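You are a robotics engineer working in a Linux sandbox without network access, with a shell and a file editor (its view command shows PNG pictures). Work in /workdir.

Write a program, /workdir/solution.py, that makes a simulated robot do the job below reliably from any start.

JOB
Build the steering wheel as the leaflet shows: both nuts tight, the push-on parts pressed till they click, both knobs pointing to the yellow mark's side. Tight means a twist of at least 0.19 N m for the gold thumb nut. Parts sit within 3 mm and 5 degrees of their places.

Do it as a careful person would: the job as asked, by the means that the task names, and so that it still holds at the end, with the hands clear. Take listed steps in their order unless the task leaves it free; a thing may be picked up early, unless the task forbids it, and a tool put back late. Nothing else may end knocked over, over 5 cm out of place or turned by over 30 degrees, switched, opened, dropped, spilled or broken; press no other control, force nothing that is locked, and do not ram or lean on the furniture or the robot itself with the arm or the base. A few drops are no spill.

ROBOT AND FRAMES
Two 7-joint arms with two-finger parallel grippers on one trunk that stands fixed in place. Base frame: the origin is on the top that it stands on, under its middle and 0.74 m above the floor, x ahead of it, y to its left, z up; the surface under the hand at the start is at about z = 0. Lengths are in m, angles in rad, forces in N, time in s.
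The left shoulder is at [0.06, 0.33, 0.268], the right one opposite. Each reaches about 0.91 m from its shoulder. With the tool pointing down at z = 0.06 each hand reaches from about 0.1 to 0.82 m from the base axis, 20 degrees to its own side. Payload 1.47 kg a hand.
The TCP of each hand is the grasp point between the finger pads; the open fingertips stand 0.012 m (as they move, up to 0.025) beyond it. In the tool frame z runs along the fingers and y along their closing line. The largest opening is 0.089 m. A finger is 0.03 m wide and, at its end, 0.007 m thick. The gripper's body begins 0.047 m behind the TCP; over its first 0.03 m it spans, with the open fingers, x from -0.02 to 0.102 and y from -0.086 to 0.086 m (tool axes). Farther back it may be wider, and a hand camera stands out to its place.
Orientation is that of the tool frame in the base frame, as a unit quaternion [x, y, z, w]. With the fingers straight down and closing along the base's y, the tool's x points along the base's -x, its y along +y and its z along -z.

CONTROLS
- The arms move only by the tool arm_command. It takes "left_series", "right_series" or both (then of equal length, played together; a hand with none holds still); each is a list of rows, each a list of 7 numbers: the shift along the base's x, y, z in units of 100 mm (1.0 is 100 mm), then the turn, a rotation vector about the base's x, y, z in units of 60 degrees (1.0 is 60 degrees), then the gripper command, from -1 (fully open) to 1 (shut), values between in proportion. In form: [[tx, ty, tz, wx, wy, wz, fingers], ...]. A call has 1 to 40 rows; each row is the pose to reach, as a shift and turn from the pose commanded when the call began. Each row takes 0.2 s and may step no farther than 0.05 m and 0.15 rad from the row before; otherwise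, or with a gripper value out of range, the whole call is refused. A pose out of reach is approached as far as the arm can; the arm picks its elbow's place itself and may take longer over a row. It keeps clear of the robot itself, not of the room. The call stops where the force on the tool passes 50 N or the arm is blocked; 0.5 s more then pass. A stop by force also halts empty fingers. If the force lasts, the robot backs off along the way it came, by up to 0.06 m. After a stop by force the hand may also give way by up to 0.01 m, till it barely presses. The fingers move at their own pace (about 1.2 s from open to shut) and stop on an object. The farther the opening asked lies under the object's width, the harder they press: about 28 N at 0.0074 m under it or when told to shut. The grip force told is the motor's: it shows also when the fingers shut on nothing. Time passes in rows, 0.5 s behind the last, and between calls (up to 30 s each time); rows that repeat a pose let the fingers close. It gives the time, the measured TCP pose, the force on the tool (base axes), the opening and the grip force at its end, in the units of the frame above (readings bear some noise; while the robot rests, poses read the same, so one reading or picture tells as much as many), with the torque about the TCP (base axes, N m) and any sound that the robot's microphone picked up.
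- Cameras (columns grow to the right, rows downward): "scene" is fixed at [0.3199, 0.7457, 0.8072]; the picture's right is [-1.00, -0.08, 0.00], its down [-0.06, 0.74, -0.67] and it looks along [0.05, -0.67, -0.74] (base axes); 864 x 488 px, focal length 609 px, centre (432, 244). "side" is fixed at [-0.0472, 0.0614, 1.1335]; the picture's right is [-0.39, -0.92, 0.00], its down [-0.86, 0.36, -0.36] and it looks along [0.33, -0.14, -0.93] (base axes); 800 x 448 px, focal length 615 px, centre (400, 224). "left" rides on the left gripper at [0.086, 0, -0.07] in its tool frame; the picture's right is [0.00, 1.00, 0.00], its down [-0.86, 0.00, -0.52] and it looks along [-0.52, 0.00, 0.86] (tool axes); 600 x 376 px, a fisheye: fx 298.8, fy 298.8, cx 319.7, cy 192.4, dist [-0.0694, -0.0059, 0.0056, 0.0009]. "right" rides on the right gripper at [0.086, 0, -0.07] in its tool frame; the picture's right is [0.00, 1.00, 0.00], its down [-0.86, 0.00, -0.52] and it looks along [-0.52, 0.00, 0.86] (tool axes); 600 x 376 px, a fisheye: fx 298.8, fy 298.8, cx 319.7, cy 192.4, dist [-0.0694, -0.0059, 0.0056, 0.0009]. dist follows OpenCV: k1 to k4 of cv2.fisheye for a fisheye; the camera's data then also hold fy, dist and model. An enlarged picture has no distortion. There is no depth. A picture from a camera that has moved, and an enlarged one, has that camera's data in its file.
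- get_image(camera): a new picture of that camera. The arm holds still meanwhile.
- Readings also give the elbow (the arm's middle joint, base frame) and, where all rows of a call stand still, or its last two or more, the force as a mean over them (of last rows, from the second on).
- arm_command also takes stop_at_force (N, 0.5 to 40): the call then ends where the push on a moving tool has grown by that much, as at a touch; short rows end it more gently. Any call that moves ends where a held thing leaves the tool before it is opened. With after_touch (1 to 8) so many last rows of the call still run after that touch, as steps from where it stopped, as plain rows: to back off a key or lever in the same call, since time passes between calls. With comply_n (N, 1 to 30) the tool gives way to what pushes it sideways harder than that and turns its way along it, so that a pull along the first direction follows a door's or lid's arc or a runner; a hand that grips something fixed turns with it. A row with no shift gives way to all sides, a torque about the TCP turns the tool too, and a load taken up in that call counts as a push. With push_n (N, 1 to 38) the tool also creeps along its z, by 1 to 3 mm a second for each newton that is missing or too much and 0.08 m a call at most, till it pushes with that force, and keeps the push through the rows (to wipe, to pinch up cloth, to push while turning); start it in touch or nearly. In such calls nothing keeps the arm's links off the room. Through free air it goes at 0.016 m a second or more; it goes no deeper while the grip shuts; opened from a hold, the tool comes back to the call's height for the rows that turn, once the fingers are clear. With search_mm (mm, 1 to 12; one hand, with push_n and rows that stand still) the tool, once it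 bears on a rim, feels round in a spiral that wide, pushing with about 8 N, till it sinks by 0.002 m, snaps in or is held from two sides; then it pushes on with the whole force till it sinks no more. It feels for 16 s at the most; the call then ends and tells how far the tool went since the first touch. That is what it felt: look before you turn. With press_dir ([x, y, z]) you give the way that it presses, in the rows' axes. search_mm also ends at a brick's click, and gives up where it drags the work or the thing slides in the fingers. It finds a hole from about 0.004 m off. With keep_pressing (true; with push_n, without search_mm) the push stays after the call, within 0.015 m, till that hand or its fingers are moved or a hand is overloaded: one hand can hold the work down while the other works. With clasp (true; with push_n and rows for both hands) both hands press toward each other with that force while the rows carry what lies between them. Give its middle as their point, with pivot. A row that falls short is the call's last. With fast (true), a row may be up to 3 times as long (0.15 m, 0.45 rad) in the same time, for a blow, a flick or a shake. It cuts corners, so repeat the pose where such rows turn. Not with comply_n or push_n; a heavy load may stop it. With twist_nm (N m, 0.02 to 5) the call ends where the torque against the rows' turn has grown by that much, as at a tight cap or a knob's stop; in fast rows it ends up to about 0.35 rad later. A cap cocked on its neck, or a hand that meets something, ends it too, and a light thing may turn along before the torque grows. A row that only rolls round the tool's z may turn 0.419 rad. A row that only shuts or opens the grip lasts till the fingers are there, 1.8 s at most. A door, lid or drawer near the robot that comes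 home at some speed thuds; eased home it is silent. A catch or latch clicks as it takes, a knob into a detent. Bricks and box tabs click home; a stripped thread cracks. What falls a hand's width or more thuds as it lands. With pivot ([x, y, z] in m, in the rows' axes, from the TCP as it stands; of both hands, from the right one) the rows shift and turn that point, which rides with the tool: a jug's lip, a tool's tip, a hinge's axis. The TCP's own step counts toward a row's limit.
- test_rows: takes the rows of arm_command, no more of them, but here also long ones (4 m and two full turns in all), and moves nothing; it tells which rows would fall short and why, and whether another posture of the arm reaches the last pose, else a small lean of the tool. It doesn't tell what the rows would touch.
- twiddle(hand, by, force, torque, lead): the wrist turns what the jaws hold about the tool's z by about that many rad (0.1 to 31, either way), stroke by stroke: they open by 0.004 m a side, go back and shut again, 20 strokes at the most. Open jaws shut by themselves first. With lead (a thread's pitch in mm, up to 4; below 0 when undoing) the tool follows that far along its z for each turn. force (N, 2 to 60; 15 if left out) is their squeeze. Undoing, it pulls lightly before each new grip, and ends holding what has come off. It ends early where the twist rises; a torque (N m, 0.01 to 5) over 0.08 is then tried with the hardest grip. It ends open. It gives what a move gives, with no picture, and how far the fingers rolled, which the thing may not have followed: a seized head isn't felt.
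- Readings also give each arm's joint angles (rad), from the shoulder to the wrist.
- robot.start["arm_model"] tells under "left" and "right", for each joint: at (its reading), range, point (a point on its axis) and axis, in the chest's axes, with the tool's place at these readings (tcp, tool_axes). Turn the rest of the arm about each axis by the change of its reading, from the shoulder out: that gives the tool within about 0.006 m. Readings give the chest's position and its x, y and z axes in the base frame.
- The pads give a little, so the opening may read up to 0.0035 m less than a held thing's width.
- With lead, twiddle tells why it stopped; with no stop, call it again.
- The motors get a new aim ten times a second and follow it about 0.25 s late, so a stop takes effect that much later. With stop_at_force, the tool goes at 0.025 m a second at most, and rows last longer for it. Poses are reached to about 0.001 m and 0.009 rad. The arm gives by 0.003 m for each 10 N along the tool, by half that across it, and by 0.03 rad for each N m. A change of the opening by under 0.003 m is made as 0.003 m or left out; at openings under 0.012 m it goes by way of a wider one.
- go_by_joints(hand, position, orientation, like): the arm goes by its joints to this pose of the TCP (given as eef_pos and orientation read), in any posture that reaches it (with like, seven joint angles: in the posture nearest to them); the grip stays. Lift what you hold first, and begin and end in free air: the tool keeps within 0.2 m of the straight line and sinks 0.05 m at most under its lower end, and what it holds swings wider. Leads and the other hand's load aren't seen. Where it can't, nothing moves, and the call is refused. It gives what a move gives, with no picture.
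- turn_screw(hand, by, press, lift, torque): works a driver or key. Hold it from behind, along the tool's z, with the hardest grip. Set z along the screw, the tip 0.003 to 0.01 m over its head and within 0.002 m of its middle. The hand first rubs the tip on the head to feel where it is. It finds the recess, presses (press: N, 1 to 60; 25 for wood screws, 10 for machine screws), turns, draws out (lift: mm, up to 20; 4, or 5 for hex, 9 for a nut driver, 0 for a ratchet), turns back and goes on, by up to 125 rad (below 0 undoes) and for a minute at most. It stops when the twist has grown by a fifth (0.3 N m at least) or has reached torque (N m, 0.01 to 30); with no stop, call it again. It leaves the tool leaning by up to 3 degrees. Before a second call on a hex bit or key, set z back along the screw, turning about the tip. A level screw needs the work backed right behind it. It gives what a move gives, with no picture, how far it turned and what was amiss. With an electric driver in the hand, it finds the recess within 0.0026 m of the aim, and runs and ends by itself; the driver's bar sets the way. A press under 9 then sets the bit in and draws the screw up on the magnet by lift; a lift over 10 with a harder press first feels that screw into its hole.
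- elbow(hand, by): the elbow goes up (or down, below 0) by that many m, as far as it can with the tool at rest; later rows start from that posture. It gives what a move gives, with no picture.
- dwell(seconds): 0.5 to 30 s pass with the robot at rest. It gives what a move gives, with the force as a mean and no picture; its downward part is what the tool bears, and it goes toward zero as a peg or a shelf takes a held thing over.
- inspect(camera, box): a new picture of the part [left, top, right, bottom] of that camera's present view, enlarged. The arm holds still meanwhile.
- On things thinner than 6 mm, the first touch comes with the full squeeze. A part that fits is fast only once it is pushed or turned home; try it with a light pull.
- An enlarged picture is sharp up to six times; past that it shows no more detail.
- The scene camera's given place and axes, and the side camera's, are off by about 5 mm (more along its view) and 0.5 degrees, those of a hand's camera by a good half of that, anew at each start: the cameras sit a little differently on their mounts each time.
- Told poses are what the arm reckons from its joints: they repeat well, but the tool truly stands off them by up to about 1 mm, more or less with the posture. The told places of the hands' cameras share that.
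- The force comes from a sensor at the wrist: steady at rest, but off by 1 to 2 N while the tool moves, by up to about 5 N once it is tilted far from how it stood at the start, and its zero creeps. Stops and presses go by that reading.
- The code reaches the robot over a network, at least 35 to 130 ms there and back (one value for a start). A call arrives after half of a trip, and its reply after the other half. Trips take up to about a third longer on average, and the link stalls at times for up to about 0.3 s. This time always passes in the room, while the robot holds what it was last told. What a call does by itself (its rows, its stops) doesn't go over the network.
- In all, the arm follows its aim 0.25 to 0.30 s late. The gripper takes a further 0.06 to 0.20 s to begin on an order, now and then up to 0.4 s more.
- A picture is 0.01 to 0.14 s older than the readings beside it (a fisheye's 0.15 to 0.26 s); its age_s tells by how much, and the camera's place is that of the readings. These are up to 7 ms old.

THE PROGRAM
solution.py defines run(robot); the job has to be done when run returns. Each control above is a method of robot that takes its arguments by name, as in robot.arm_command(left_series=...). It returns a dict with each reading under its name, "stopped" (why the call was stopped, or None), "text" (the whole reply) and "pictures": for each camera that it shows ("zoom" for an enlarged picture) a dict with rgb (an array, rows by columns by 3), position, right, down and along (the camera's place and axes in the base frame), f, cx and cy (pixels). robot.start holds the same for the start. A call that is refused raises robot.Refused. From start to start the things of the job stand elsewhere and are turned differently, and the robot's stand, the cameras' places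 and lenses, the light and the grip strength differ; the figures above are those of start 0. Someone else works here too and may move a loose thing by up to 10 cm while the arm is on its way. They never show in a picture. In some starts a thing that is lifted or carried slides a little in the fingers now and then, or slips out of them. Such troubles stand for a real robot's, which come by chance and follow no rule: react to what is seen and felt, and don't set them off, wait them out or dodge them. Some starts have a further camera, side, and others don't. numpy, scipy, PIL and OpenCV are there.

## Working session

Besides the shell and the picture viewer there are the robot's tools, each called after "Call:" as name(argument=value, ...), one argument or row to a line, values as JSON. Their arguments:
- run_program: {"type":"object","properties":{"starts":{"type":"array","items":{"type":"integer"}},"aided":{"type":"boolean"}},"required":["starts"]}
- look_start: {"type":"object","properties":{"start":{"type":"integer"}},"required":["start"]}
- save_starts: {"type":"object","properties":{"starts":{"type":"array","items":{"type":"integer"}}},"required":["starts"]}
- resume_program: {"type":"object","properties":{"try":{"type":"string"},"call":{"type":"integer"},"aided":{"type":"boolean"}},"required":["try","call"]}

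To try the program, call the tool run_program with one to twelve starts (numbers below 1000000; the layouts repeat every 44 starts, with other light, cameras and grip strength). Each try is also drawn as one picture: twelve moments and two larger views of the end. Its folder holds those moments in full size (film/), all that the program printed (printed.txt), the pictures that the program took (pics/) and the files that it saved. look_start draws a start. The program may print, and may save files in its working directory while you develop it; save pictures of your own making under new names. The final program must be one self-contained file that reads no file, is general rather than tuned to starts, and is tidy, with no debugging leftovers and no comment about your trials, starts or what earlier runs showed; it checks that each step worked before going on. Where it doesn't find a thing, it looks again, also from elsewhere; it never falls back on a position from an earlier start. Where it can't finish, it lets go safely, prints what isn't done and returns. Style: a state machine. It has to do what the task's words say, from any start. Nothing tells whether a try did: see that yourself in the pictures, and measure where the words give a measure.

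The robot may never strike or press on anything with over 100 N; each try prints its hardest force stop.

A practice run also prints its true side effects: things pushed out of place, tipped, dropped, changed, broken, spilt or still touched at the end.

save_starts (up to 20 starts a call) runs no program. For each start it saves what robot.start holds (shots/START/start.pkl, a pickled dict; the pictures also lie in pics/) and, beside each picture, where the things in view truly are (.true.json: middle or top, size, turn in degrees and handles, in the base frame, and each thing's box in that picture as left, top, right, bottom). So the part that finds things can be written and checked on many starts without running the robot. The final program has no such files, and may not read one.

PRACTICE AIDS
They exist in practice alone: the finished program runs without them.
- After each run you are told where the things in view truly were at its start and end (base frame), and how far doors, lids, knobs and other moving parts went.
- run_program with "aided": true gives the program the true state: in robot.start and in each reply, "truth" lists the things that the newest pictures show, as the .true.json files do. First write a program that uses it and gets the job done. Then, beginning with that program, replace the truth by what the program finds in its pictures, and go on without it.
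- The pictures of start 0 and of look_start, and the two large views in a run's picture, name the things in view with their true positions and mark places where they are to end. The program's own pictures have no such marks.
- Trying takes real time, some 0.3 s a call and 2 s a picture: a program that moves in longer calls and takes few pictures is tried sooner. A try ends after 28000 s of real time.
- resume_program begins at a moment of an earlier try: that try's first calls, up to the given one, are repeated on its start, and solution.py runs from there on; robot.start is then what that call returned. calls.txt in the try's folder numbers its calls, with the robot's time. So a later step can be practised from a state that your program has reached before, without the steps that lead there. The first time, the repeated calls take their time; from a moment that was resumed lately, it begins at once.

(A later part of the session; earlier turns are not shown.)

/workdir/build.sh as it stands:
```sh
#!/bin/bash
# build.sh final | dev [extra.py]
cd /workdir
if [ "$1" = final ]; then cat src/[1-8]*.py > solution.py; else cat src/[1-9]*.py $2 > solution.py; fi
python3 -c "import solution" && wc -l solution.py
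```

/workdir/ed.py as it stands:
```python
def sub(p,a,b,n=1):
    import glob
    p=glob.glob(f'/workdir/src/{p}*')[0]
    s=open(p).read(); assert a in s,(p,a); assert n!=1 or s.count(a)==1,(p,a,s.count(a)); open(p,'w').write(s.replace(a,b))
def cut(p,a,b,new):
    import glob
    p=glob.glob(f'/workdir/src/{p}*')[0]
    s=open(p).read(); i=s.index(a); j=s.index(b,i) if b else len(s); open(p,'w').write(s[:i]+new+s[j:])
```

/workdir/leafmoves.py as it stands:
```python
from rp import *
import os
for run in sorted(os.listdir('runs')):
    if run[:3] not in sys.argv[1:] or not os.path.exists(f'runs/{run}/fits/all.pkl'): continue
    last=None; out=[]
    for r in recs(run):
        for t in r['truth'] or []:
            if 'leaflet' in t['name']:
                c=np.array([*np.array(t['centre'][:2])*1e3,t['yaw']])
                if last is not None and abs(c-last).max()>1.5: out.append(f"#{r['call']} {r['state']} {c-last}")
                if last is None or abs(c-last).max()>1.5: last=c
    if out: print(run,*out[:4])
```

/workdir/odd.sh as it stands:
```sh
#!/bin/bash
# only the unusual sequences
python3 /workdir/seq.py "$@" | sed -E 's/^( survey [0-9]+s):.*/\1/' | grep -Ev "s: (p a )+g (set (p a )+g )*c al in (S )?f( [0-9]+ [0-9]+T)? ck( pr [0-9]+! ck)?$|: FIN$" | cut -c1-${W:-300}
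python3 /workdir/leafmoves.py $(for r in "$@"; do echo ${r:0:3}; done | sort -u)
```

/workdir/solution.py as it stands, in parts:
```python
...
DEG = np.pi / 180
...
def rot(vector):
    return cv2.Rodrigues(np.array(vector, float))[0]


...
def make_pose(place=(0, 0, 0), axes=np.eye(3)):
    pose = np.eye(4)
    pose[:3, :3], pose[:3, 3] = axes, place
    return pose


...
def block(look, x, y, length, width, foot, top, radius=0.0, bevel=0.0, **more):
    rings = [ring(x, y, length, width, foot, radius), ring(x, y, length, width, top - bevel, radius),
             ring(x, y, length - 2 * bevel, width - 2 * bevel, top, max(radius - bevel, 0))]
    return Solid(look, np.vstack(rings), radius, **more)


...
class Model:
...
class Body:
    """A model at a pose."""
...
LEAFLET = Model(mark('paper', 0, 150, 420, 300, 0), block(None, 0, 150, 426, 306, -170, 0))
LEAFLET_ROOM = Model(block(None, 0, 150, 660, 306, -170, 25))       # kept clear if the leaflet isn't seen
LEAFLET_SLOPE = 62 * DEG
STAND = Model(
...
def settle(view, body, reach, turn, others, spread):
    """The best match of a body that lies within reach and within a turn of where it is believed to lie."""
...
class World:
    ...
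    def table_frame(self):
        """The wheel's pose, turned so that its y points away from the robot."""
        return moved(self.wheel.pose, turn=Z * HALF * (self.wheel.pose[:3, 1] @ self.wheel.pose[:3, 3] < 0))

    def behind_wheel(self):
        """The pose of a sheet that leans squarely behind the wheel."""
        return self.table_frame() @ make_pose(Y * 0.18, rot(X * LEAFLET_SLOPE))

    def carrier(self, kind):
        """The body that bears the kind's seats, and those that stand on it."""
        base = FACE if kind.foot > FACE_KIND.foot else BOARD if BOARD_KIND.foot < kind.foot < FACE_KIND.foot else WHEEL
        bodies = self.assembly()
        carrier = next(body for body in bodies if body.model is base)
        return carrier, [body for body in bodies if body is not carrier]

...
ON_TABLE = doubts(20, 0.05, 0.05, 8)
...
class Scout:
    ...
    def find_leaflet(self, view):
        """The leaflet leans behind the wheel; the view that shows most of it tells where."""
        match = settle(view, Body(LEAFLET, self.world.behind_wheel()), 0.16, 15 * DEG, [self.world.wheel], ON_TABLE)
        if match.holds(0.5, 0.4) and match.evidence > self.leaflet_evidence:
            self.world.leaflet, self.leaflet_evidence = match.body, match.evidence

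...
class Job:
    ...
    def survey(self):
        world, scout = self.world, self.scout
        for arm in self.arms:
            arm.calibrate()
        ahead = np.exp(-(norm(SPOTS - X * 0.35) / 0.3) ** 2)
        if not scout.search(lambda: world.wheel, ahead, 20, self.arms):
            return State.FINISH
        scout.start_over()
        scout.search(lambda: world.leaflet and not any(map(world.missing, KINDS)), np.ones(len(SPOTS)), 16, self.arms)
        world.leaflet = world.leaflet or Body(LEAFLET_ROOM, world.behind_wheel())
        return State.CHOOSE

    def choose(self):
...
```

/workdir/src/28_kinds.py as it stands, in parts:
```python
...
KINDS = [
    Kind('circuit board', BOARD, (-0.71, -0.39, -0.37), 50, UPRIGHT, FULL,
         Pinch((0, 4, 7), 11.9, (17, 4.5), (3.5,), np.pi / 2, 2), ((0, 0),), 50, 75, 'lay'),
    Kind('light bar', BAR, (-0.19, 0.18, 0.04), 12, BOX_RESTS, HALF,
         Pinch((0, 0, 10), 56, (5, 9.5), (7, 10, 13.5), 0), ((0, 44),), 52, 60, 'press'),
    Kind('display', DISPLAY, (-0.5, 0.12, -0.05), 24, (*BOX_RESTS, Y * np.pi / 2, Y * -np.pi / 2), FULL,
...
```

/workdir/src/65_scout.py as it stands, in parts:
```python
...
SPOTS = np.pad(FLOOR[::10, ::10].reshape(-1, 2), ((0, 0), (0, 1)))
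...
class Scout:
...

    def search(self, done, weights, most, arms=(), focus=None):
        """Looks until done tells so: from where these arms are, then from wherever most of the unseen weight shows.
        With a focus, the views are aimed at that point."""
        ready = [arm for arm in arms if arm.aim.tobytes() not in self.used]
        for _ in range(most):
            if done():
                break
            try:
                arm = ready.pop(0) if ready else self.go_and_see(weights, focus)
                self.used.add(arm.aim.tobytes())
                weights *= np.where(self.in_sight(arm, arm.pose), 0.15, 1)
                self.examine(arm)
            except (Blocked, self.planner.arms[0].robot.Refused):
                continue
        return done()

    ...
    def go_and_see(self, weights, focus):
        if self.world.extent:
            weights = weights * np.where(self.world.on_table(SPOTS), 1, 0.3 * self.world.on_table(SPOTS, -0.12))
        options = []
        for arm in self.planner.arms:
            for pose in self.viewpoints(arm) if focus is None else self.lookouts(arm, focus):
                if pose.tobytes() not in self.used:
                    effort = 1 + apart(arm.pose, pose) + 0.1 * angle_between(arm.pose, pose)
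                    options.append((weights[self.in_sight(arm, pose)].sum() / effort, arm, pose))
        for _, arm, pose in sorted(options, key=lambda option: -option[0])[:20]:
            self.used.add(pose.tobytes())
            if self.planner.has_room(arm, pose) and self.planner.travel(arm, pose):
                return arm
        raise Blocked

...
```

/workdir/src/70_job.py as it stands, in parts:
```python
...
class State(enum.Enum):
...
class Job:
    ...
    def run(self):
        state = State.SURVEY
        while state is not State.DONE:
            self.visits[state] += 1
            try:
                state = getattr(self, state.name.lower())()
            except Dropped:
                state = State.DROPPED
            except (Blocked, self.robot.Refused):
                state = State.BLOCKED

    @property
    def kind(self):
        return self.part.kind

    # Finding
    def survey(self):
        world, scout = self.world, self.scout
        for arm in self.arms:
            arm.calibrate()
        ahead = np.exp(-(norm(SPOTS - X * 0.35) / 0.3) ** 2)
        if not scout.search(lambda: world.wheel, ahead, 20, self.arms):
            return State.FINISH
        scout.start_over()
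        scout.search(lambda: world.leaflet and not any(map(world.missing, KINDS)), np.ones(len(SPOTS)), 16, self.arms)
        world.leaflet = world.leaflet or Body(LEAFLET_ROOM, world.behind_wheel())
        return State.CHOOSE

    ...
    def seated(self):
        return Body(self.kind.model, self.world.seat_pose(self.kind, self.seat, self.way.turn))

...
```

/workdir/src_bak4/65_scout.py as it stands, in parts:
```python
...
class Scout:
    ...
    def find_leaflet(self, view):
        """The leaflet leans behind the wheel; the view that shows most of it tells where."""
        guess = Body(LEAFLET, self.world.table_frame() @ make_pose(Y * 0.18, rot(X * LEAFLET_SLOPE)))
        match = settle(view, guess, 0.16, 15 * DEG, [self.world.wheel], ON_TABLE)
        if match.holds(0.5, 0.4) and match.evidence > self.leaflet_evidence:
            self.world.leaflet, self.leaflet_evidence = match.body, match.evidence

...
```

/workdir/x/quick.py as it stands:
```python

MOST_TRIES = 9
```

```bash
cd /workdir && cat v/e1.txt | tail -8; ./build.sh dev x/quick.py
```

```text
NONE 0 24 side thumb nut t90 [222.48  56.38] [ 0.59 -0.2 ] 22s
NONE 0 24 wall red cap t0 [-435.74  182.34] [0.78 0.44] 30s
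NONE 0 28 side red cap t90 [-222.65   53.18] [0.63 0.1 ] 18s
 NOROUTE-right 0 3 side orange knob t90 [223.68 127.14] [ 0.71 -0.3 ] 2s
NONE 0 1 side red cap t90 [-224.19   72.62] [0.65 0.16] 9s
{'side': '25/29', 'wall': '12/13'} 235s
2242 solution.py
```

Call:
run_program(
  starts=[77,44,45,46,47,51,53,54,57],
  aided=true,
)

```text
start 77: the program ran to its end; ended at 1192 s after 603 calls; force stops 0; side effects: none; picture: runs/039_start77/film.png
truly, at the start (base frame, m): green circuit board middle [0.42, 0.32, 0.006], turned 91.0 degrees; aluminium face plate middle [0.348, -0.292, 0.008], turned -115.0 degrees; dash display middle [0.25, -0.017, 0.01], turned 79.0 degrees; shift light bar middle [0.134, 0.025, 0.006], turned -86.0 degrees; gold thumb nut middle [0.168, -0.144, 0.008], turned -17.0 degrees; gold thumb nut middle [0.531, 0.039, 0.008], turned -145.0 degrees; orange knob middle [0.476, -0.143, 0.009], turned -98.0 degrees; purple knob middle [0.209, 0.469, 0.009], turned -121.0 degrees; red button cap middle [0.533, -0.215, 0.007], turned 133.0 degrees; yellow button cap middle [0.225, 0.103, 0.007], turned -140.0 degrees; green button cap middle [0.478, -0.087, 0.007], turned -58.0 degrees; blue button cap middle [0.535, 0.112, 0.007], turned 96.0 degrees; red hand grip middle [0.437, 0.513, 0.01], turned 83.0 degrees; red hand grip middle [0.548, -0.337, 0.01], turned 98.0 degrees; carbon wheel plate middle [0.382, 0.08, 0.044], turned -90.0 degrees; leaflet middle [0.676, 0.086, 0.133], turned -89.0 degrees
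truly, at the end (base frame, m): green circuit board middle [0.378, 0.08, 0.056], turned -91.0 degrees; aluminium face plate middle [0.377, 0.081, 0.074], turned -91.0 degrees; dash display middle [0.39, 0.08, 0.062], turned -91.0 degrees; shift light bar middle [0.422, 0.079, 0.062], turned 89.0 degrees; gold thumb nut middle [0.339, 0.147, 0.076], turned 11.0 degrees; gold thumb nut middle [0.336, 0.015, 0.077], turned 169.0 degrees; orange knob middle [0.345, 0.116, 0.08], turned -91.0 degrees; purple knob middle [0.344, 0.046, 0.08], turned -90.0 degrees; red button cap middle [0.415, 0.138, 0.078], turned 148.0 degrees; yellow button cap middle [0.379, 0.139, 0.078], turned -114.0 degrees; green button cap middle [0.412, 0.022, 0.078], turned -28.0 degrees; blue button cap middle [0.376, 0.023, 0.078], turned 63.0 degrees; red hand grip middle [0.381, 0.198, 0.056], turned 89.0 degrees; red hand grip middle [0.375, -0.038, 0.056], turned 89.0 degrees
The steering wheel is built.

start 44: the program ran to its end; ended at 275 s after 187 calls; force stops 0; side effects: none; picture: runs/039_start44/film.png
truly, at the start (base frame, m): green circuit board middle [0.413, 0.314, 0.006], turned 72.0 degrees; aluminium face plate middle [0.402, -0.335, 0.008], turned -35.0 degrees; dash display middle [0.185, 0.231, 0.01], turned 9.0 degrees; shift light bar middle [0.482, -0.043, 0.006], turned 89.0 degrees; gold thumb nut middle [0.298, 0.093, 0.008], turned 76.0 degrees; gold thumb nut middle [0.24, -0.334, 0.008], turned 11.0 degrees; orange knob middle [0.209, -0.484, 0.009], turned -69.0 degrees; purple knob middle [0.215, 0.16, 0.009], turned -30.0 degrees; red button cap middle [0.164, -0.377, 0.007], turned 44.0 degrees; yellow button cap middle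 [0.375, -0.485, 0.007], turned 113.0 degrees; green button cap middle [0.271, -0.13, 0.007], turned 101.0 degrees; blue button cap middle [0.232, -0.116, 0.007], turned -101.0 degrees; red hand grip middle [0.57, 0.22, 0.01], turned 123.0 degrees; red hand grip middle [0.593, -0.371, 0.01], turned 0.0 degrees; carbon wheel plate middle [0.381, -0.07, 0.044], turned -90.0 degrees; leaflet middle [0.652, -0.074, 0.133], turned -89.0 degrees
truly, at the end (base frame, m): green circuit board middle [0.377, -0.069, 0.056], turned -90.0 degrees; aluminium face plate middle [0.402, -0.335, 0.008], turned -35.0 degrees; dash display middle [0.389, -0.069, 0.062], turned -90.0 degrees; shift light bar middle [0.421, -0.069, 0.062], turned -90.0 degrees; gold thumb nut middle [0.298, 0.093, 0.008], turned 76.0 degrees; gold thumb nut middle [0.24, -0.334, 0.008], turned 11.0 degrees; orange knob middle [0.209, -0.484, 0.009], turned -69.0 degrees; purple knob middle [0.215, 0.16, 0.009], turned -30.0 degrees; red button cap middle [0.164, -0.377, 0.007], turned 44.0 degrees; yellow button cap middle [0.375, -0.485, 0.007], turned 113.0 degrees; green button cap middle [0.271, -0.13, 0.007], turned 101.0 degrees; blue button cap middle [0.232, -0.116, 0.007], turned -101.0 degrees; red hand grip middle [0.57, 0.22, 0.01], turned 123.0 degrees; red hand grip middle [0.593, -0.371, 0.01], turned 0.0 degrees; carbon wheel plate middle [0.381, -0.07, 0.044], turned -90.0 degrees; leaflet middle [0.652, -0.074, 0.133], turned -89.0 degrees
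elf.scout.credible(view, kind, match, 0.45, 0.3)
  File "solution.py", line 1739, in credible
    return match.holds(support, share) and hue_fits(view, kind, body)
                                           ~~~~~~~~^^^^^^^^^^^^^^^^^^
  File "solution.py", line 2208, in hf
    r = h0(view, kind, body)
  File "solution.py", line 703, in hue_fits
    hue, wanted = np.median(tints(view.rgb[inside])[:, 1:], 0) - view.table_hue, np.array(kind.tint[1:])
                  ~~~~~~~~~~~~~~~~~~~~~~~~~~~~~~~~~~~~~~~~~~~~~^~~~~~~~~~~~~~~~
TypeError: unsupported operand type(s) for -: 'float' and 'NoneType'

start 45: the program ran to its end; ended at 1080 s after 589 calls; force stops 0; side effects: none; picture: runs/039_start45/film.png
truly, at the start (base frame, m): green circuit board middle [0.227, 0.193, 0.006], turned 68.0 degrees; aluminium face plate middle [0.434, -0.313, 0.008], turned 103.0 degrees; dash display middle [0.455, 0.158, 0.01], turned -78.0 degrees; shift light bar middle [0.366, 0.254, 0.006], turned 172.0 degrees; gold thumb nut middle [0.364, 0.188, 0.008], turned -109.0 degrees; gold thumb nut middle [0.254, -0.176, 0.008], turned 161.0 degrees; orange knob middle [0.172, -0.263, 0.009], turned -6.0 degrees; purple knob middle [0.492, -0.007, 0.009], turned 22.0 degrees; red button cap middle [0.304, -0.237, 0.007], turned 123.0 degrees; yellow button cap middle [0.452, -0.465, 0.007], turned -147.0 degrees; green button cap middle [0.16, -0.144, 0.007], turned -32.0 degrees; blue button cap middle [0.312, -0.326, 0.007], turned 138.0 degrees; red hand grip middle [0.589, 0.355, 0.01], turned 149.0 degrees; red hand grip middle [0.569, -0.38, 0.01], turned 38.0 degrees; carbon wheel plate middle [0.381, -0.07, 0.044], turned -90.0 degrees; leaflet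 middle [0.67, -0.061, 0.133], turned -90.0 degrees
truly, at the end (base frame, m): green circuit board middle [0.378, -0.07, 0.056], turned -92.0 degrees; aluminium face plate middle [0.378, -0.07, 0.074], turned -92.0 degrees; dash display middle [0.39, -0.071, 0.062], turned -92.0 degrees; shift light bar middle [0.422, -0.072, 0.062], turned 88.0 degrees; gold thumb nut middle [0.34, -0.003, 0.076], turned -173.0 degrees; gold thumb nut middle [0.336, -0.135, 0.077], turned 143.0 degrees; orange knob middle [0.347, -0.034, 0.08], turned -92.0 degrees; purple knob middle [0.344, -0.103, 0.08], turned -92.0 degrees; red button cap middle [0.417, -0.013, 0.078], turned 105.0 degrees; yellow button cap middle [0.381, -0.012, 0.078], turned -28.0 degrees; green button cap middle [0.412, -0.129, 0.078], turned -49.0 degrees; blue button cap middle [0.376, -0.128, 0.078], turned -179.0 degrees; red hand grip middle [0.382, 0.048, 0.056], turned 88.0 degrees; red hand grip middle [0.374, -0.188, 0.056], turned 88.0 degrees
The steering wheel is built.

start 46: the program ran to its end; ended at 1152 s after 618 calls; force stops 0; side effects: none; picture: runs/039_start46/film.png
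truly, at the start (base frame, m): green circuit board middle [0.218, 0.244, 0.006], turned 95.0 degrees; aluminium face plate middle [0.431, -0.269, 0.008], turned -99.0 degrees; dash display middle [0.351, 0.187, 0.01], turned 120.0 degrees; shift light bar middle [0.635, 0.288, 0.006], turned 157.0 degrees; gold thumb nut middle [0.226, 0.128, 0.008], turned -175.0 degrees; gold thumb nut middle [0.2, -0.115, 0.008], turned -133.0 degrees; orange knob middle [0.257, -0.312, 0.009], turned -71.0 degrees; purple knob middle [0.456, 0.291, 0.009], turned 136.0 degrees; red button cap middle [0.135, -0.204, 0.007], turned 37.0 degrees; yellow button cap middle [0.185, 0.1, 0.007], turned 107.0 degrees; green button cap middle [0.284, -0.229, 0.007], turned 120.0 degrees; blue button cap middle [0.314, -0.339, 0.007], turned -92.0 degrees; red hand grip middle [0.501, 0.423, 0.01], turned -118.0 degrees; red hand grip middle [0.53, -0.391, 0.01], turned 0.0 degrees; leaflet middle [0.632, -0.081, 0.133], turned -94.0 degrees; carbon wheel plate middle [0.381, -0.02, 0.044], turned -90.0 degrees
truly, at the end (base frame, m): green circuit board middle [0.378, -0.021, 0.056], turned -90.0 degrees; aluminium face plate middle [0.378, -0.021, 0.074], turned -90.0 degrees; dash display middle [0.39, -0.021, 0.062], turned -90.0 degrees; shift light bar middle [0.422, -0.021, 0.062], turned 91.0 degrees; gold thumb nut middle [0.337, 0.046, 0.076], turned -165.0 degrees; gold thumb nut middle [0.338, -0.086, 0.076], turned -175.0 degrees; orange knob middle [0.345, 0.014, 0.08], turned -90.0 degrees; purple knob middle [0.345, -0.056, 0.08], turned -90.0 degrees; red button cap middle [0.414, 0.037, 0.078], turned -23.0 degrees; yellow button cap middle [0.378, 0.037, 0.078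], turned 153.0 degrees; green button cap middle [0.415, -0.079, 0.078], turned 164.0 degrees; blue button cap middle [0.379, -0.079, 0.078], turned -27.0 degrees; red hand grip middle [0.377, 0.098, 0.056], turned -89.0 degrees; red hand grip middle [0.378, -0.138, 0.056], turned 90.0 degrees
The steering wheel is built.

start 47: the program ran to its end; ended at 1080 s after 589 calls; force stops 0; side effects: none; picture: runs/039_start47/film.png
truly, at the start (base frame, m): green circuit board middle [0.376, 0.195, 0.006], turned 16.0 degrees; aluminium face plate middle [0.427, -0.375, 0.008], turned -105.0 degrees; dash display middle [0.535, 0.256, 0.01], turned -158.0 degrees; shift light bar middle [0.652, 0.241, 0.006], turned -107.0 degrees; gold thumb nut middle [0.192, -0.255, 0.008], turned -107.0 degrees; gold thumb nut middle [0.261, -0.162, 0.008], turned 77.0 degrees; orange knob middle [0.354, -0.248, 0.009], turned 114.0 degrees; purple knob middle [0.379, 0.375, 0.009], turned -80.0 degrees; red button cap middle [0.305, -0.318, 0.007], turned -30.0 degrees; yellow button cap middle [0.182, -0.188, 0.007], turned 59.0 degrees; green button cap middle [0.075, -0.423, 0.007], turned 1.0 degrees; blue button cap middle [0.308, -0.248, 0.007], turned -24.0 degrees; red hand grip middle [0.517, 0.133, 0.01], turned -21.0 degrees; red hand grip middle [0.583, -0.388, 0.01], turned 157.0 degrees; carbon wheel plate middle [0.381, -0.07, 0.044], turned -90.0 degrees; leaflet middle [0.681, -0.074, 0.133], turned -91.0 degrees
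truly, at the end (base frame, m): green circuit board middle [0.378, -0.07, 0.056], turned -91.0 degrees; aluminium face plate middle [0.378, -0.07, 0.074], turned -91.0 degrees; dash display middle [0.39, -0.07, 0.062], turned -91.0 degrees; shift light bar middle [0.422, -0.07, 0.062], turned 89.0 degrees; gold thumb nut middle [0.338, -0.004, 0.076], turned -42.0 degrees; gold thumb nut middle [0.337, -0.136, 0.076], turned 82.0 degrees; orange knob middle [0.345, -0.034, 0.08], turned -92.0 degrees; purple knob middle [0.344, -0.104, 0.08], turned -91.0 degrees; red button cap middle [0.415, -0.013, 0.078], turned 60.0 degrees; yellow button cap middle [0.379, -0.012, 0.078], turned 71.0 degrees; green button cap middle [0.413, -0.129, 0.078], turned 32.0 degrees; blue button cap middle [0.377, -0.128, 0.078], turned 5.0 degrees; red hand grip middle [0.379, 0.048, 0.056], turned -90.0 degrees; red hand grip middle [0.377, -0.188, 0.056], turned -91.0 degrees
The steering wheel is built.

start 51: the program ran to its end; ended at 1439 s after 820 calls; force stops 0; side effects: none; picture: runs/039_start51/film.png
truly, at the start (base frame, m): green circuit board middle [0.257, 0.126, 0.006], turned 136.0 degrees; aluminium face plate middle [0.618, -0.272, 0.008], turned -110.0 degrees; dash display middle [0.448, -0.003, 0.01], turned -114.0 degrees; shift light bar middle [0.321, 0.239, 0.006], turned -145.0 degrees; gold thumb nut middle [0.243, 0.019, 0.008], turned -86.0 degrees; gold thumb nut middle [0.265, -0.213, 0.008], turned 76.0 degrees; orange knob middle [0.837, -0.191, 0.009], turned 142.0 degrees; purple knob middle [0.123, -0.048, 0.009], turned -114.0 degrees; red button cap middle [0.487, -0.564, 0.007], turned -135.0 degrees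; yellow button cap middle [0.209, -0.122, 0.007], turned 2.0 degrees; green button cap middle [0.384, -0.325, 0.007], turned -51.0 degrees; blue button cap middle [0.346, -0.417, 0.007], turned -176.0 degrees; red hand grip middle [0.073, 0.184, 0.01], turned 100.0 degrees; red hand grip middle [0.755, -0.455, 0.01], turned 49.0 degrees; leaflet middle [0.575, 0.108, 0.133], turned -46.0 degrees; carbon wheel plate middle [0.39, -0.133, 0.044], turned -45.0 degrees
truly, at the end (base frame, m): green circuit board middle [0.388, -0.136, 0.056], turned -44.0 degrees; aluminium face plate middle [0.389, -0.136, 0.074], turned -44.0 degrees; dash display middle [0.396, -0.128, 0.062], turned -44.0 degrees; shift light bar middle [0.419, -0.105, 0.062], turned -44.0 degrees; gold thumb nut middle [0.407, -0.211, 0.076], turned -115.0 degrees; gold thumb nut middle [0.312, -0.118, 0.076], turned 55.0 degrees; orange knob middle [0.34, -0.135, 0.08], turned -44.0 degrees; purple knob middle [0.39, -0.184, 0.08], turned -45.0 degrees; red button cap middle [0.372, -0.07, 0.078], turned -127.0 degrees; yellow button cap middle [0.347, -0.095, 0.078], turned 3.0 degrees; green button cap middle [0.455, -0.151, 0.078], turned -36.0 degrees; blue button cap middle [0.43, -0.177, 0.078], turned -109.0 degrees; red hand grip middle [0.303, -0.053, 0.056], turned 136.0 degrees; red hand grip middle [0.472, -0.219, 0.056], turned 136.0 degrees
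The steering wheel is built.

start 53: the program ran to its end; ended at 1104 s after 594 calls; force stops 0; side effects: none; picture: runs/039_start53/film.png
truly, at the start (base frame, m): green circuit board middle [0.383, 0.481, 0.006], turned 113.0 degrees; aluminium face plate middle [0.346, -0.15, 0.008], turned 105.0 degrees; dash display middle [0.169, 0.301, 0.01], turned -179.0 degrees; shift light bar middle [0.145, 0.174, 0.006], turned 77.0 degrees; gold thumb nut middle [0.449, 0.039, 0.008], turned 86.0 degrees; gold thumb nut middle [0.164, 0.107, 0.008], turned -123.0 degrees; orange knob middle [0.551, -0.289, 0.009], turned 30.0 degrees; purple knob middle [0.392, 0.611, 0.009], turned 176.0 degrees; red button cap middle [0.475, -0.066, 0.007], turned 89.0 degrees; yellow button cap middle [0.464, 0.212, 0.007], turned -164.0 degrees; green button cap middle [0.359, -0.285, 0.007], turned -40.0 degrees; blue button cap middle [0.463, -0.149, 0.007], turned 110.0 degrees; red hand grip middle [0.537, 0.447, 0.01], turned -149.0 degrees; red hand grip middle [0.256, -0.311, 0.01], turned -109.0 degrees; leaflet middle [0.62, 0.065, 0.133], turned -89.0 degrees; carbon wheel plate middle [0.331, 0.13, 0.044], turned -90.0 degrees
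truly, at the end (base frame, m): green circuit board middle [0.328, 0.13, 0.056], turned -90.0 degrees; aluminium face plate middle [0.327, 0.13, 0.074], turned -90.0 degrees; dash display middle [0.34, 0.13, 0.062], turned -90.0 degrees; shift light bar middle [0.372, 0.13, 0.062], turned -90.0 degrees; gold thumb nut middle [0.288, 0.196, 0.076], turned 137.0 degrees; gold thumb nut middle [0.288, 0.064, 0.077], turned -135.0 degrees; orange knob middle [0.294, 0.166, 0.08], turned -90.0 degrees; purple knob middle [0.294, 0.096, 0.08], turned -90.0 degrees; red button cap middle [0.364, 0.188, 0.078], turned 59.0 degrees; yellow button cap middle [0.328, 0.188, 0.078], turned 178.0 degrees; green button cap middle [0.363, 0.072, 0.078], turned 48.0 degrees; blue button cap middle [0.327, 0.072, 0.078], turned 167.0 degrees; red hand grip middle [0.328, 0.248, 0.056], turned -91.0 degrees; red hand grip middle [0.327, 0.012, 0.056], turned -90.0 degrees
The steering wheel is built.

start 54: the program ran to its end; ended at 1182 s after 622 calls; force stops 0; side effects: none; picture: runs/039_start54/film.png
truly, at the start (base frame, m): green circuit board middle [0.656, 0.437, 0.006], turned -121.0 degrees; aluminium face plate middle [0.416, -0.232, 0.008], turned 5.0 degrees; dash display middle [0.127, 0.221, 0.01], turned 106.0 degrees; shift light bar middle [0.309, 0.146, 0.006], turned -10.0 degrees; gold thumb nut middle [0.295, -0.186, 0.008], turned 177.0 degrees; gold thumb nut middle [0.538, 0.085, 0.008], turned -88.0 degrees; orange knob middle [0.259, -0.454, 0.009], turned -41.0 degrees; purple knob middle [0.53, 0.376, 0.009], turned -6.0 degrees; red button cap middle [0.665, -0.273, 0.007], turned -1.0 degrees; yellow button cap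 middle [0.253, -0.11, 0.007], turned -159.0 degrees; green button cap middle [0.202, -0.257, 0.007], turned -83.0 degrees; blue button cap middle [0.426, -0.47, 0.007], turned 150.0 degrees; red hand grip middle [0.457, 0.305, 0.01], turned -86.0 degrees; red hand grip middle [0.462, -0.352, 0.01], turned 77.0 degrees; carbon wheel plate middle [0.381, -0.02, 0.044], turned -90.0 degrees; leaflet middle [0.672, -0.017, 0.133], turned -91.0 degrees
truly, at the end (base frame, m): green circuit board middle [0.378, -0.02, 0.056], turned -93.0 degrees; aluminium face plate middle [0.378, -0.02, 0.074], turned -93.0 degrees; dash display middle [0.39, -0.021, 0.062], turned -93.0 degrees; shift light bar middle [0.422, -0.022, 0.062], turned 87.0 degrees; gold thumb nut middle [0.335, -0.084, 0.076], turned 155.0 degrees; gold thumb nut middle [0.341, 0.048, 0.076], turned -64.0 degrees; orange knob middle [0.347, 0.017, 0.08], turned -93.0 degrees; purple knob middle [0.343, -0.053, 0.08], turned -93.0 degrees; red button cap middle [0.417, 0.036, 0.078], turned 11.0 degrees; yellow button cap middle [0.381, 0.038, 0.078], turned -148.0 degrees; green button cap middle [0.411, -0.079, 0.078], turned -74.0 degrees; blue button cap middle [0.375, -0.078, 0.078], turned -93.0 degrees; red hand grip middle [0.384, 0.098, 0.056], turned -93.0 degrees; red hand grip middle [0.372, -0.138, 0.056], turned 87.0 degrees
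The steering wheel is built.

start 57: the program ran to its end; ended at 1099 s after 599 calls; force stops 0; side effects: none; picture: runs/039_start57/film.png
truly, at the start (base frame, m): green circuit board middle [0.366, 0.367, 0.006], turned 125.0 degrees; aluminium face plate middle [0.164, -0.15, 0.008], turned -167.0 degrees; dash display middle [0.1, 0.123, 0.01], turned 97.0 degrees; shift light bar middle [0.221, 0.498, 0.006], turned -74.0 degrees; gold thumb nut middle [0.245, 0.001, 0.008], turned -97.0 degrees; gold thumb nut middle [0.404, -0.179, 0.008], turned -110.0 degrees; orange knob middle [0.503, -0.076, 0.009], turned 72.0 degrees; purple knob middle [0.469, 0.59, 0.009], turned -170.0 degrees; red button cap middle [0.373, -0.116, 0.007], turned 158.0 degrees; yellow button cap middle [0.491, 0.168, 0.007], turned 69.0 degrees; green button cap middle [0.511, 0.121, 0.007], turned 158.0 degrees; blue button cap middle [0.442, -0.132, 0.007], turned -54.0 degrees; red hand grip middle [0.58, 0.377, 0.01], turned 46.0 degrees; red hand grip middle [0.433, -0.231, 0.01], turned -92.0 degrees; carbon wheel plate middle [0.381, 0.08, 0.044], turned -90.0 degrees; leaflet middle [0.658, 0.053, 0.133], turned -86.0 degrees
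truly, at the end (base frame, m): green circuit board middle [0.377, 0.081, 0.056], turned -91.0 degrees; aluminium face plate middle [0.377, 0.081, 0.074], turned -92.0 degrees; dash display middle [0.389, 0.081, 0.062], turned -91.0 degrees; shift light bar middle [0.421, 0.08, 0.062], turned 89.0 degrees; gold thumb nut middle [0.336, 0.015, 0.077], turned -81.0 degrees; gold thumb nut middle [0.34, 0.147, 0.076], turned -99.0 degrees; orange knob middle [0.345, 0.117, 0.08], turned -92.0 degrees; purple knob middle [0.343, 0.047, 0.08], turned -91.0 degrees; red button cap middle [0.415, 0.138, 0.078], turned -143.0 degrees; yellow button cap middle [0.379, 0.139, 0.078], turned 98.0 degrees; green button cap middle [0.412, 0.022, 0.078], turned 142.0 degrees; blue button cap middle [0.376, 0.023, 0.078], turned -25.0 degrees; red hand grip middle [0.381, 0.198, 0.056], turned 88.0 degrees; red hand grip middle [0.375, -0.038, 0.056], turned -92.0 degrees
The steering wheel is built.
```

```bash
cd /workdir && ./odd.sh $(ls runs | grep ^039); cat > e1.py <<'E'
from ed import *
sub('70',"""        scout.search(lambda: world.leaflet and not any(map(world.missing, KINDS)), np.ones(len(SPOTS)), 16, self.arms)
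""","""        scout.search(scout.knows_all, np.ones(len(SPOTS)), 16, self.arms)
""")
sub('65',"""    def search(self, done,""","""    def unready(self):
        \"\"\"The arms whose cameras haven't measured the table's colour yet, by which they judge all other colours.\"\"\"
        return [arm for arm in self.planner.arms if arm.table_hue is None]

    def knows_all(self):
        return self.world.leaflet and not self.unready() and not any(map(self.world.missing, KINDS))

    def search(self, done,""")
sub('65',"""        for arm in self.planner.arms:
            for pose in self.viewpoints""","""        for arm in self.unready() or self.planner.arms:
            for pose in self.viewpoints""")
sub('70',"""            except (Blocked, self.robot.Refused):
                state = State.BLOCKED

""","""            except (Blocked, self.robot.Refused):
                state = State.BLOCKED
            except Exception as error:
                print(f'The step {state.name} failed: {error!r}')
                state = State.DONE if state is State.FINISH else State.BLOCKED

""")
sub('70',"self.seat, self.way.turn))","self.seat, self.way.turn or 0.0))")
E
python3 e1.py; awk 'length>120{print FILENAME": "FNR}' src/[1-8]*; ./build.sh dev x/quick.py
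```

```text
## 039_start44
 survey 5s
 circuit board 69s: p a FIND <z6 t0/0 e2> p a g c al in f ck
 face plate: p a CRASH
## 039_start45
 survey 39s
 thumb nut 173s: p a g c al in S- f 19 12T ck
## 039_start46
 survey 60s
 hand grip 66s: p a g c al in S- f ck pr 30! ck
## 039_start47
 survey 30s
 purple knob 64s: p a REF g c al in S f ck pr 20! ck
## 039_start51
 survey 44s
 light bar 96s: p a g set REF REF REF p a g c al in f ck pr 20! ck
 red cap 383s: p a g c DROP FIND <z3 t77/180 e247> p NONE FIND <z67 t90/180 e13> p NONE FIND FIND <z75 t180/180 e4> p a g set p a g set REF REF p a g c al in f ck pr 20! ck
## 039_start53
 survey 41s
## 039_start54
 survey 29s
 thumb nut 187s: p a g c al in S f 17 15 0T ck
 blue cap 46s: p a g c al in S f ck pr ck
## 039_start57
 survey 49s
 circuit board 60s: p a g DROP FIND <z6 t0/0 e2> p a g c al in f ck
## 039_start77
 survey 44s
 thumb nut 186s: p a g c al in S- f 18 14T ck
 thumb nut 246s: p a g set p a g c al in S f 10 15 6T ck
2252 solution.py
```

```bash
cd /workdir && cat > e1.py <<'E'
from ed import *
sub('25',"""LEAFLET_ROOM = Model(block(None, 0, 150, 660, 306, -170, 25))       # kept clear if the leaflet isn't seen
""","")
cut('55','    def behind_wheel(self):','    def carrier(self, kind):','')
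sub('65',"""        match = settle(view, Body(LEAFLET, self.world.behind_wheel()), 0.16, 15 * DEG, [self.world.wheel], ON_TABLE)
""","""        guess = Body(LEAFLET, self.world.table_frame() @ make_pose(Y * 0.18, rot(X * LEAFLET_SLOPE)))
        match = settle(view, guess, 0.16, 15 * DEG, [self.world.wheel], ON_TABLE)
""")
sub('65',"""    def knows_all(self):
        return self.world.leaflet and not self.unready() and not any(map(self.world.missing, KINDS))
""","""    def knows_room(self):
        return self.world.leaflet and not self.unready()

    def knows_all(self):
        return self.knows_room() and not any(map(self.world.missing, KINDS))
""")
sub('70',"""        world.leaflet = world.leaflet or Body(LEAFLET_ROOM, world.behind_wheel())
        return State.CHOOSE
""","""        return State.CHOOSE if scout.search(scout.knows_room, np.ones(len(SPOTS)), 16) else State.FINISH
""")
E
python3 e1.py; awk 'length>120{print FILENAME": "FNR}' src/[1-8]*; ./build.sh final; sed -n '/def survey/,/def choose/p' solution.py; sed -n '/def table_frame/,/def fixtures/p' solution.py
python3 - <<'E'
import ast,re,collections
src=open('/workdir/solution.py').read(); t=ast.parse(src); words=collections.Counter(re.findall(r'\w+',src))
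names=[n.name for n in ast.walk(t) if isinstance(n,(ast.FunctionDef,ast.ClassDef))]+[x.id for n in t.body if isinstance(n,ast.Assign) for tg in n.targets for x in ast.walk(tg) if isinstance(x,ast.Name)]
print('used once:',[n for n in names if words[n]<2]); print([l for l in src.split('\n') if re.search(r'print|open\(|truth|pickle|time\.',l)])
E
python3 -m pyflakes solution.py 2>&1 | head; grep -n "#" solution.py | grep -v "^[0-9]*:# ---" | cut -c1-170
```

```text
2124 solution.py
    def survey(self):
        world, scout = self.world, self.scout
        for arm in self.arms:
            arm.calibrate()
        ahead = np.exp(-(norm(SPOTS - X * 0.35) / 0.3) ** 2)
        if not scout.search(lambda: world.wheel, ahead, 20, self.arms):
            return State.FINISH
        scout.start_over()
        scout.search(scout.knows_all, np.ones(len(SPOTS)), 16, self.arms)
        return State.CHOOSE if scout.search(scout.knows_room, np.ones(len(SPOTS)), 16) else State.FINISH

    def choose(self):
    def table_frame(self):
        """The wheel's pose, turned so that its y points away from the robot."""
        return moved(self.wheel.pose, turn=Z * HALF * (self.wheel.pose[:3, 1] @ self.wheel.pose[:3, 3] < 0))

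    def carrier(self, kind):
        """The body that bears the kind's seats, and those that stand on it."""
        base = FACE if kind.foot > FACE_KIND.foot else BOARD if BOARD_KIND.foot < kind.foot < FACE_KIND.foot else WHEEL
        bodies = self.assembly()
        carrier = next(body for body in bodies if body.model is base)
        return carrier, [body for body in bodies if body is not carrier]

    def fixtures(self):
used once: ['survey', 'choose', 'find', 'approach', 'set_down', 'align', 'fasten', 'dropped', 'blocked', 'finish']
["                print(f'The step {state.name} failed: {error!r}')", '        """Draws back. A load is put down again, and a grasp that has failed isn\'t preferred next time."""', "        print('Not mounted: ' + ', '.join(undone) if undone else 'The steering wheel is built.')"]
python3.13: No module named pyflakes
241:# The wheel's own frame: x to the right, y toward the yellow mark, z up from the table. Parts stand on z = 0.
338:    patch: tuple                # how far its faces reach from the middle: along the pads, and upward
339:    tips: tuple                 # heights for the fingertips while the part is set in, the best first
340:    closing: float = None       # the heading of the closing line; None on a round part
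341:    ledge: float = 0.0          # the fingers stay this far above the part's foot
348:    tint: tuple                 # brightness, red and blue against the table, as logarithms
349:    blob: float                 # about half its breadth in mm
350:    rests: tuple                # the turns from upright that it can lie in
351:    period: float               # the turn after which it fits its seat again; 0 for any
353:    seats: tuple                # its places on the wheel in mm
354:    foot: float                 # the height of its foot in mm when it is home,
355:    rim: float                  # and when it stands on its seat's rim instead
357:    pointer: bool = False       # whether it is round, and only a stripe tells how it is turned
401:# How the inside of an outline differs from its surroundings: weights on the logarithms of red, green and blue,
402:# and on a difference of any kind.
409:CLOSE_UP = 3 / MM           # pixels per metre from which faint edges are sought
625:FIRMLY_HELD = np.array([1.2 * MM, 0.5 * MM, 1 * MM, 0.2 * DEG, 0.3 * DEG, 4 * DEG])     # doubts along the tool's axes
1089:    body: Body = None           # None while it isn't known where it lies
1090:    seat: tuple = None          # set once it is fast on the wheel
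1091:    failed: list = field(default_factory=list)      # grasps that didn't work, as poses of the tool
1173:HOVER = 0.09                # a hand looks at a part from this far above its grasp
1174:LEAD_IN = 0.026             # the last stretch of its way down
1175:PAD = 14.8 * MM             # half a finger's width
1177:PADDINGS = (4 * MM, 1 * MM, -2 * MM)        # round the gripper's body; the later ones are for tight spots
1178:SAG = 8 * MM                # a load may slide down this far in the fingers on its way
1179:BERTH = 0.06                # the arms keep this far from each other, and half as far from the leaflet
1180:EASY = 5                    # a part is moved elsewhere first if mounting it from where it lies costs more
1181:IDLE_COST = 4               # of moving a tipped part without turning it
1188:    grip: np.ndarray        # the tool in the part's frame
1189:    width: float            # of the part between the fingers
1191:    goal: np.ndarray        # the tool where it lets go
1192:    turn: float             # the part's turn on its seat; None on the table
1321:    # Single poses
1364:    # Whole moves
1475:    # Ways through the air
1599:        self.lost = None            # the kind of a part that has gone astray; it may lie anyhow, also on the wheel
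1600:        self.ghosts = []            # places on the wheel where it seemed to lie, but didn't
1601:        self.used = set()           # poses that it has been looked for from
1767:MOST_TRIES = 30             # rounds of planning for one part
1768:OVER_RIM = 12 * MM          # a part is lined up this far above its seat's rim
1770:NUT_RUN = 22                # a nut that is tight after fewer rad than this has jammed on its way
1788:        self.visits = collections.Counter()         # of each state, for the present part
1809:    # Finding
1866:    # Picking
1937:    # Mounting
2084:    # Mishaps and the end
```

Call:
run_program(
  starts=[44],
)

```text
start 44: the program ran to its end; ended at 1180 s after 670 calls; force stops 0; side effects: none; picture: runs/040_start44/film.png
truly, at the start (base frame, m): green circuit board middle [0.413, 0.314, 0.006], turned 72.0 degrees; aluminium face plate middle [0.402, -0.335, 0.008], turned -35.0 degrees; dash display middle [0.185, 0.231, 0.01], turned 9.0 degrees; shift light bar middle [0.482, -0.043, 0.006], turned 89.0 degrees; gold thumb nut middle [0.298, 0.093, 0.008], turned 76.0 degrees; gold thumb nut middle [0.24, -0.334, 0.008], turned 11.0 degrees; orange knob middle [0.209, -0.484, 0.009], turned -69.0 degrees; purple knob middle [0.215, 0.16, 0.009], turned -30.0 degrees; red button cap middle [0.164, -0.377, 0.007], turned 44.0 degrees; yellow button cap middle [0.375, -0.485, 0.007], turned 113.0 degrees; green button cap middle [0.271, -0.13, 0.007], turned 101.0 degrees; blue button cap middle [0.232, -0.116, 0.007], turned -101.0 degrees; red hand grip middle [0.57, 0.22, 0.01], turned 123.0 degrees; red hand grip middle [0.593, -0.371, 0.01], turned 0.0 degrees; carbon wheel plate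 middle [0.381, -0.07, 0.044], turned -90.0 degrees; leaflet middle [0.652, -0.074, 0.133], turned -89.0 degrees
truly, at the end (base frame, m): green circuit board middle [0.377, -0.07, 0.056], turned -89.0 degrees; aluminium face plate middle [0.377, -0.071, 0.074], turned -89.0 degrees; dash display middle [0.389, -0.07, 0.062], turned -89.0 degrees; shift light bar middle [0.421, -0.069, 0.062], turned -89.0 degrees; gold thumb nut middle [0.337, -0.005, 0.076], turned 48.0 degrees; gold thumb nut middle [0.339, -0.137, 0.076], turned -17.0 degrees; orange knob middle [0.344, -0.036, 0.08], turned -89.0 degrees; purple knob middle [0.345, -0.106, 0.08], turned -89.0 degrees; red button cap middle [0.412, -0.012, 0.078], turned -139.0 degrees; yellow button cap middle [0.376, -0.013, 0.078], turned 113.0 degrees; green button cap middle [0.414, -0.128, 0.078], turned 73.0 degrees; blue button cap middle [0.378, -0.129, 0.078], turned -100.0 degrees; red hand grip middle [0.376, 0.048, 0.056], turned 91.0 degrees; red hand grip middle [0.38, -0.188, 0.056], turned 91.0 degrees
The steering wheel is built.
```

```bash
cd /workdir; md5sum solution.py; cp solution.py solution_v1.py; ls runs/040_start44 runs/040_start44/film; grep -n -i -m6 "twiddle" runs/040_start44/calls.txt | cut -c1-300; tail -3 runs/040_start44/calls.txt | cut -c1-200; cat runs/040_start44/film/*.json 2>/dev/null | head -c 600
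```

```text
561ba8b9f8382adb72473ece1a4d345d  solution.py
runs/040_start44:
calls.txt
film
film.png
pics
printed.txt
solution.py

runs/040_start44/film:
00_0s.png
01_36s.png
02_60s.png
03_96s.png
04_152s.png
05_210s.png
06_260s.png
07_459s.png
08_723s.png
09_941s.png
10_1044s.png
11_1180s.png
225:225 392.2 s twiddle
226:226 458.9 s twiddle
273:273 591.5 s twiddle
274:274 649.0 s twiddle
668 1175.9 s inspect
669 1178.8 s go_by_joints
670 1180.3 s go_by_joints
```

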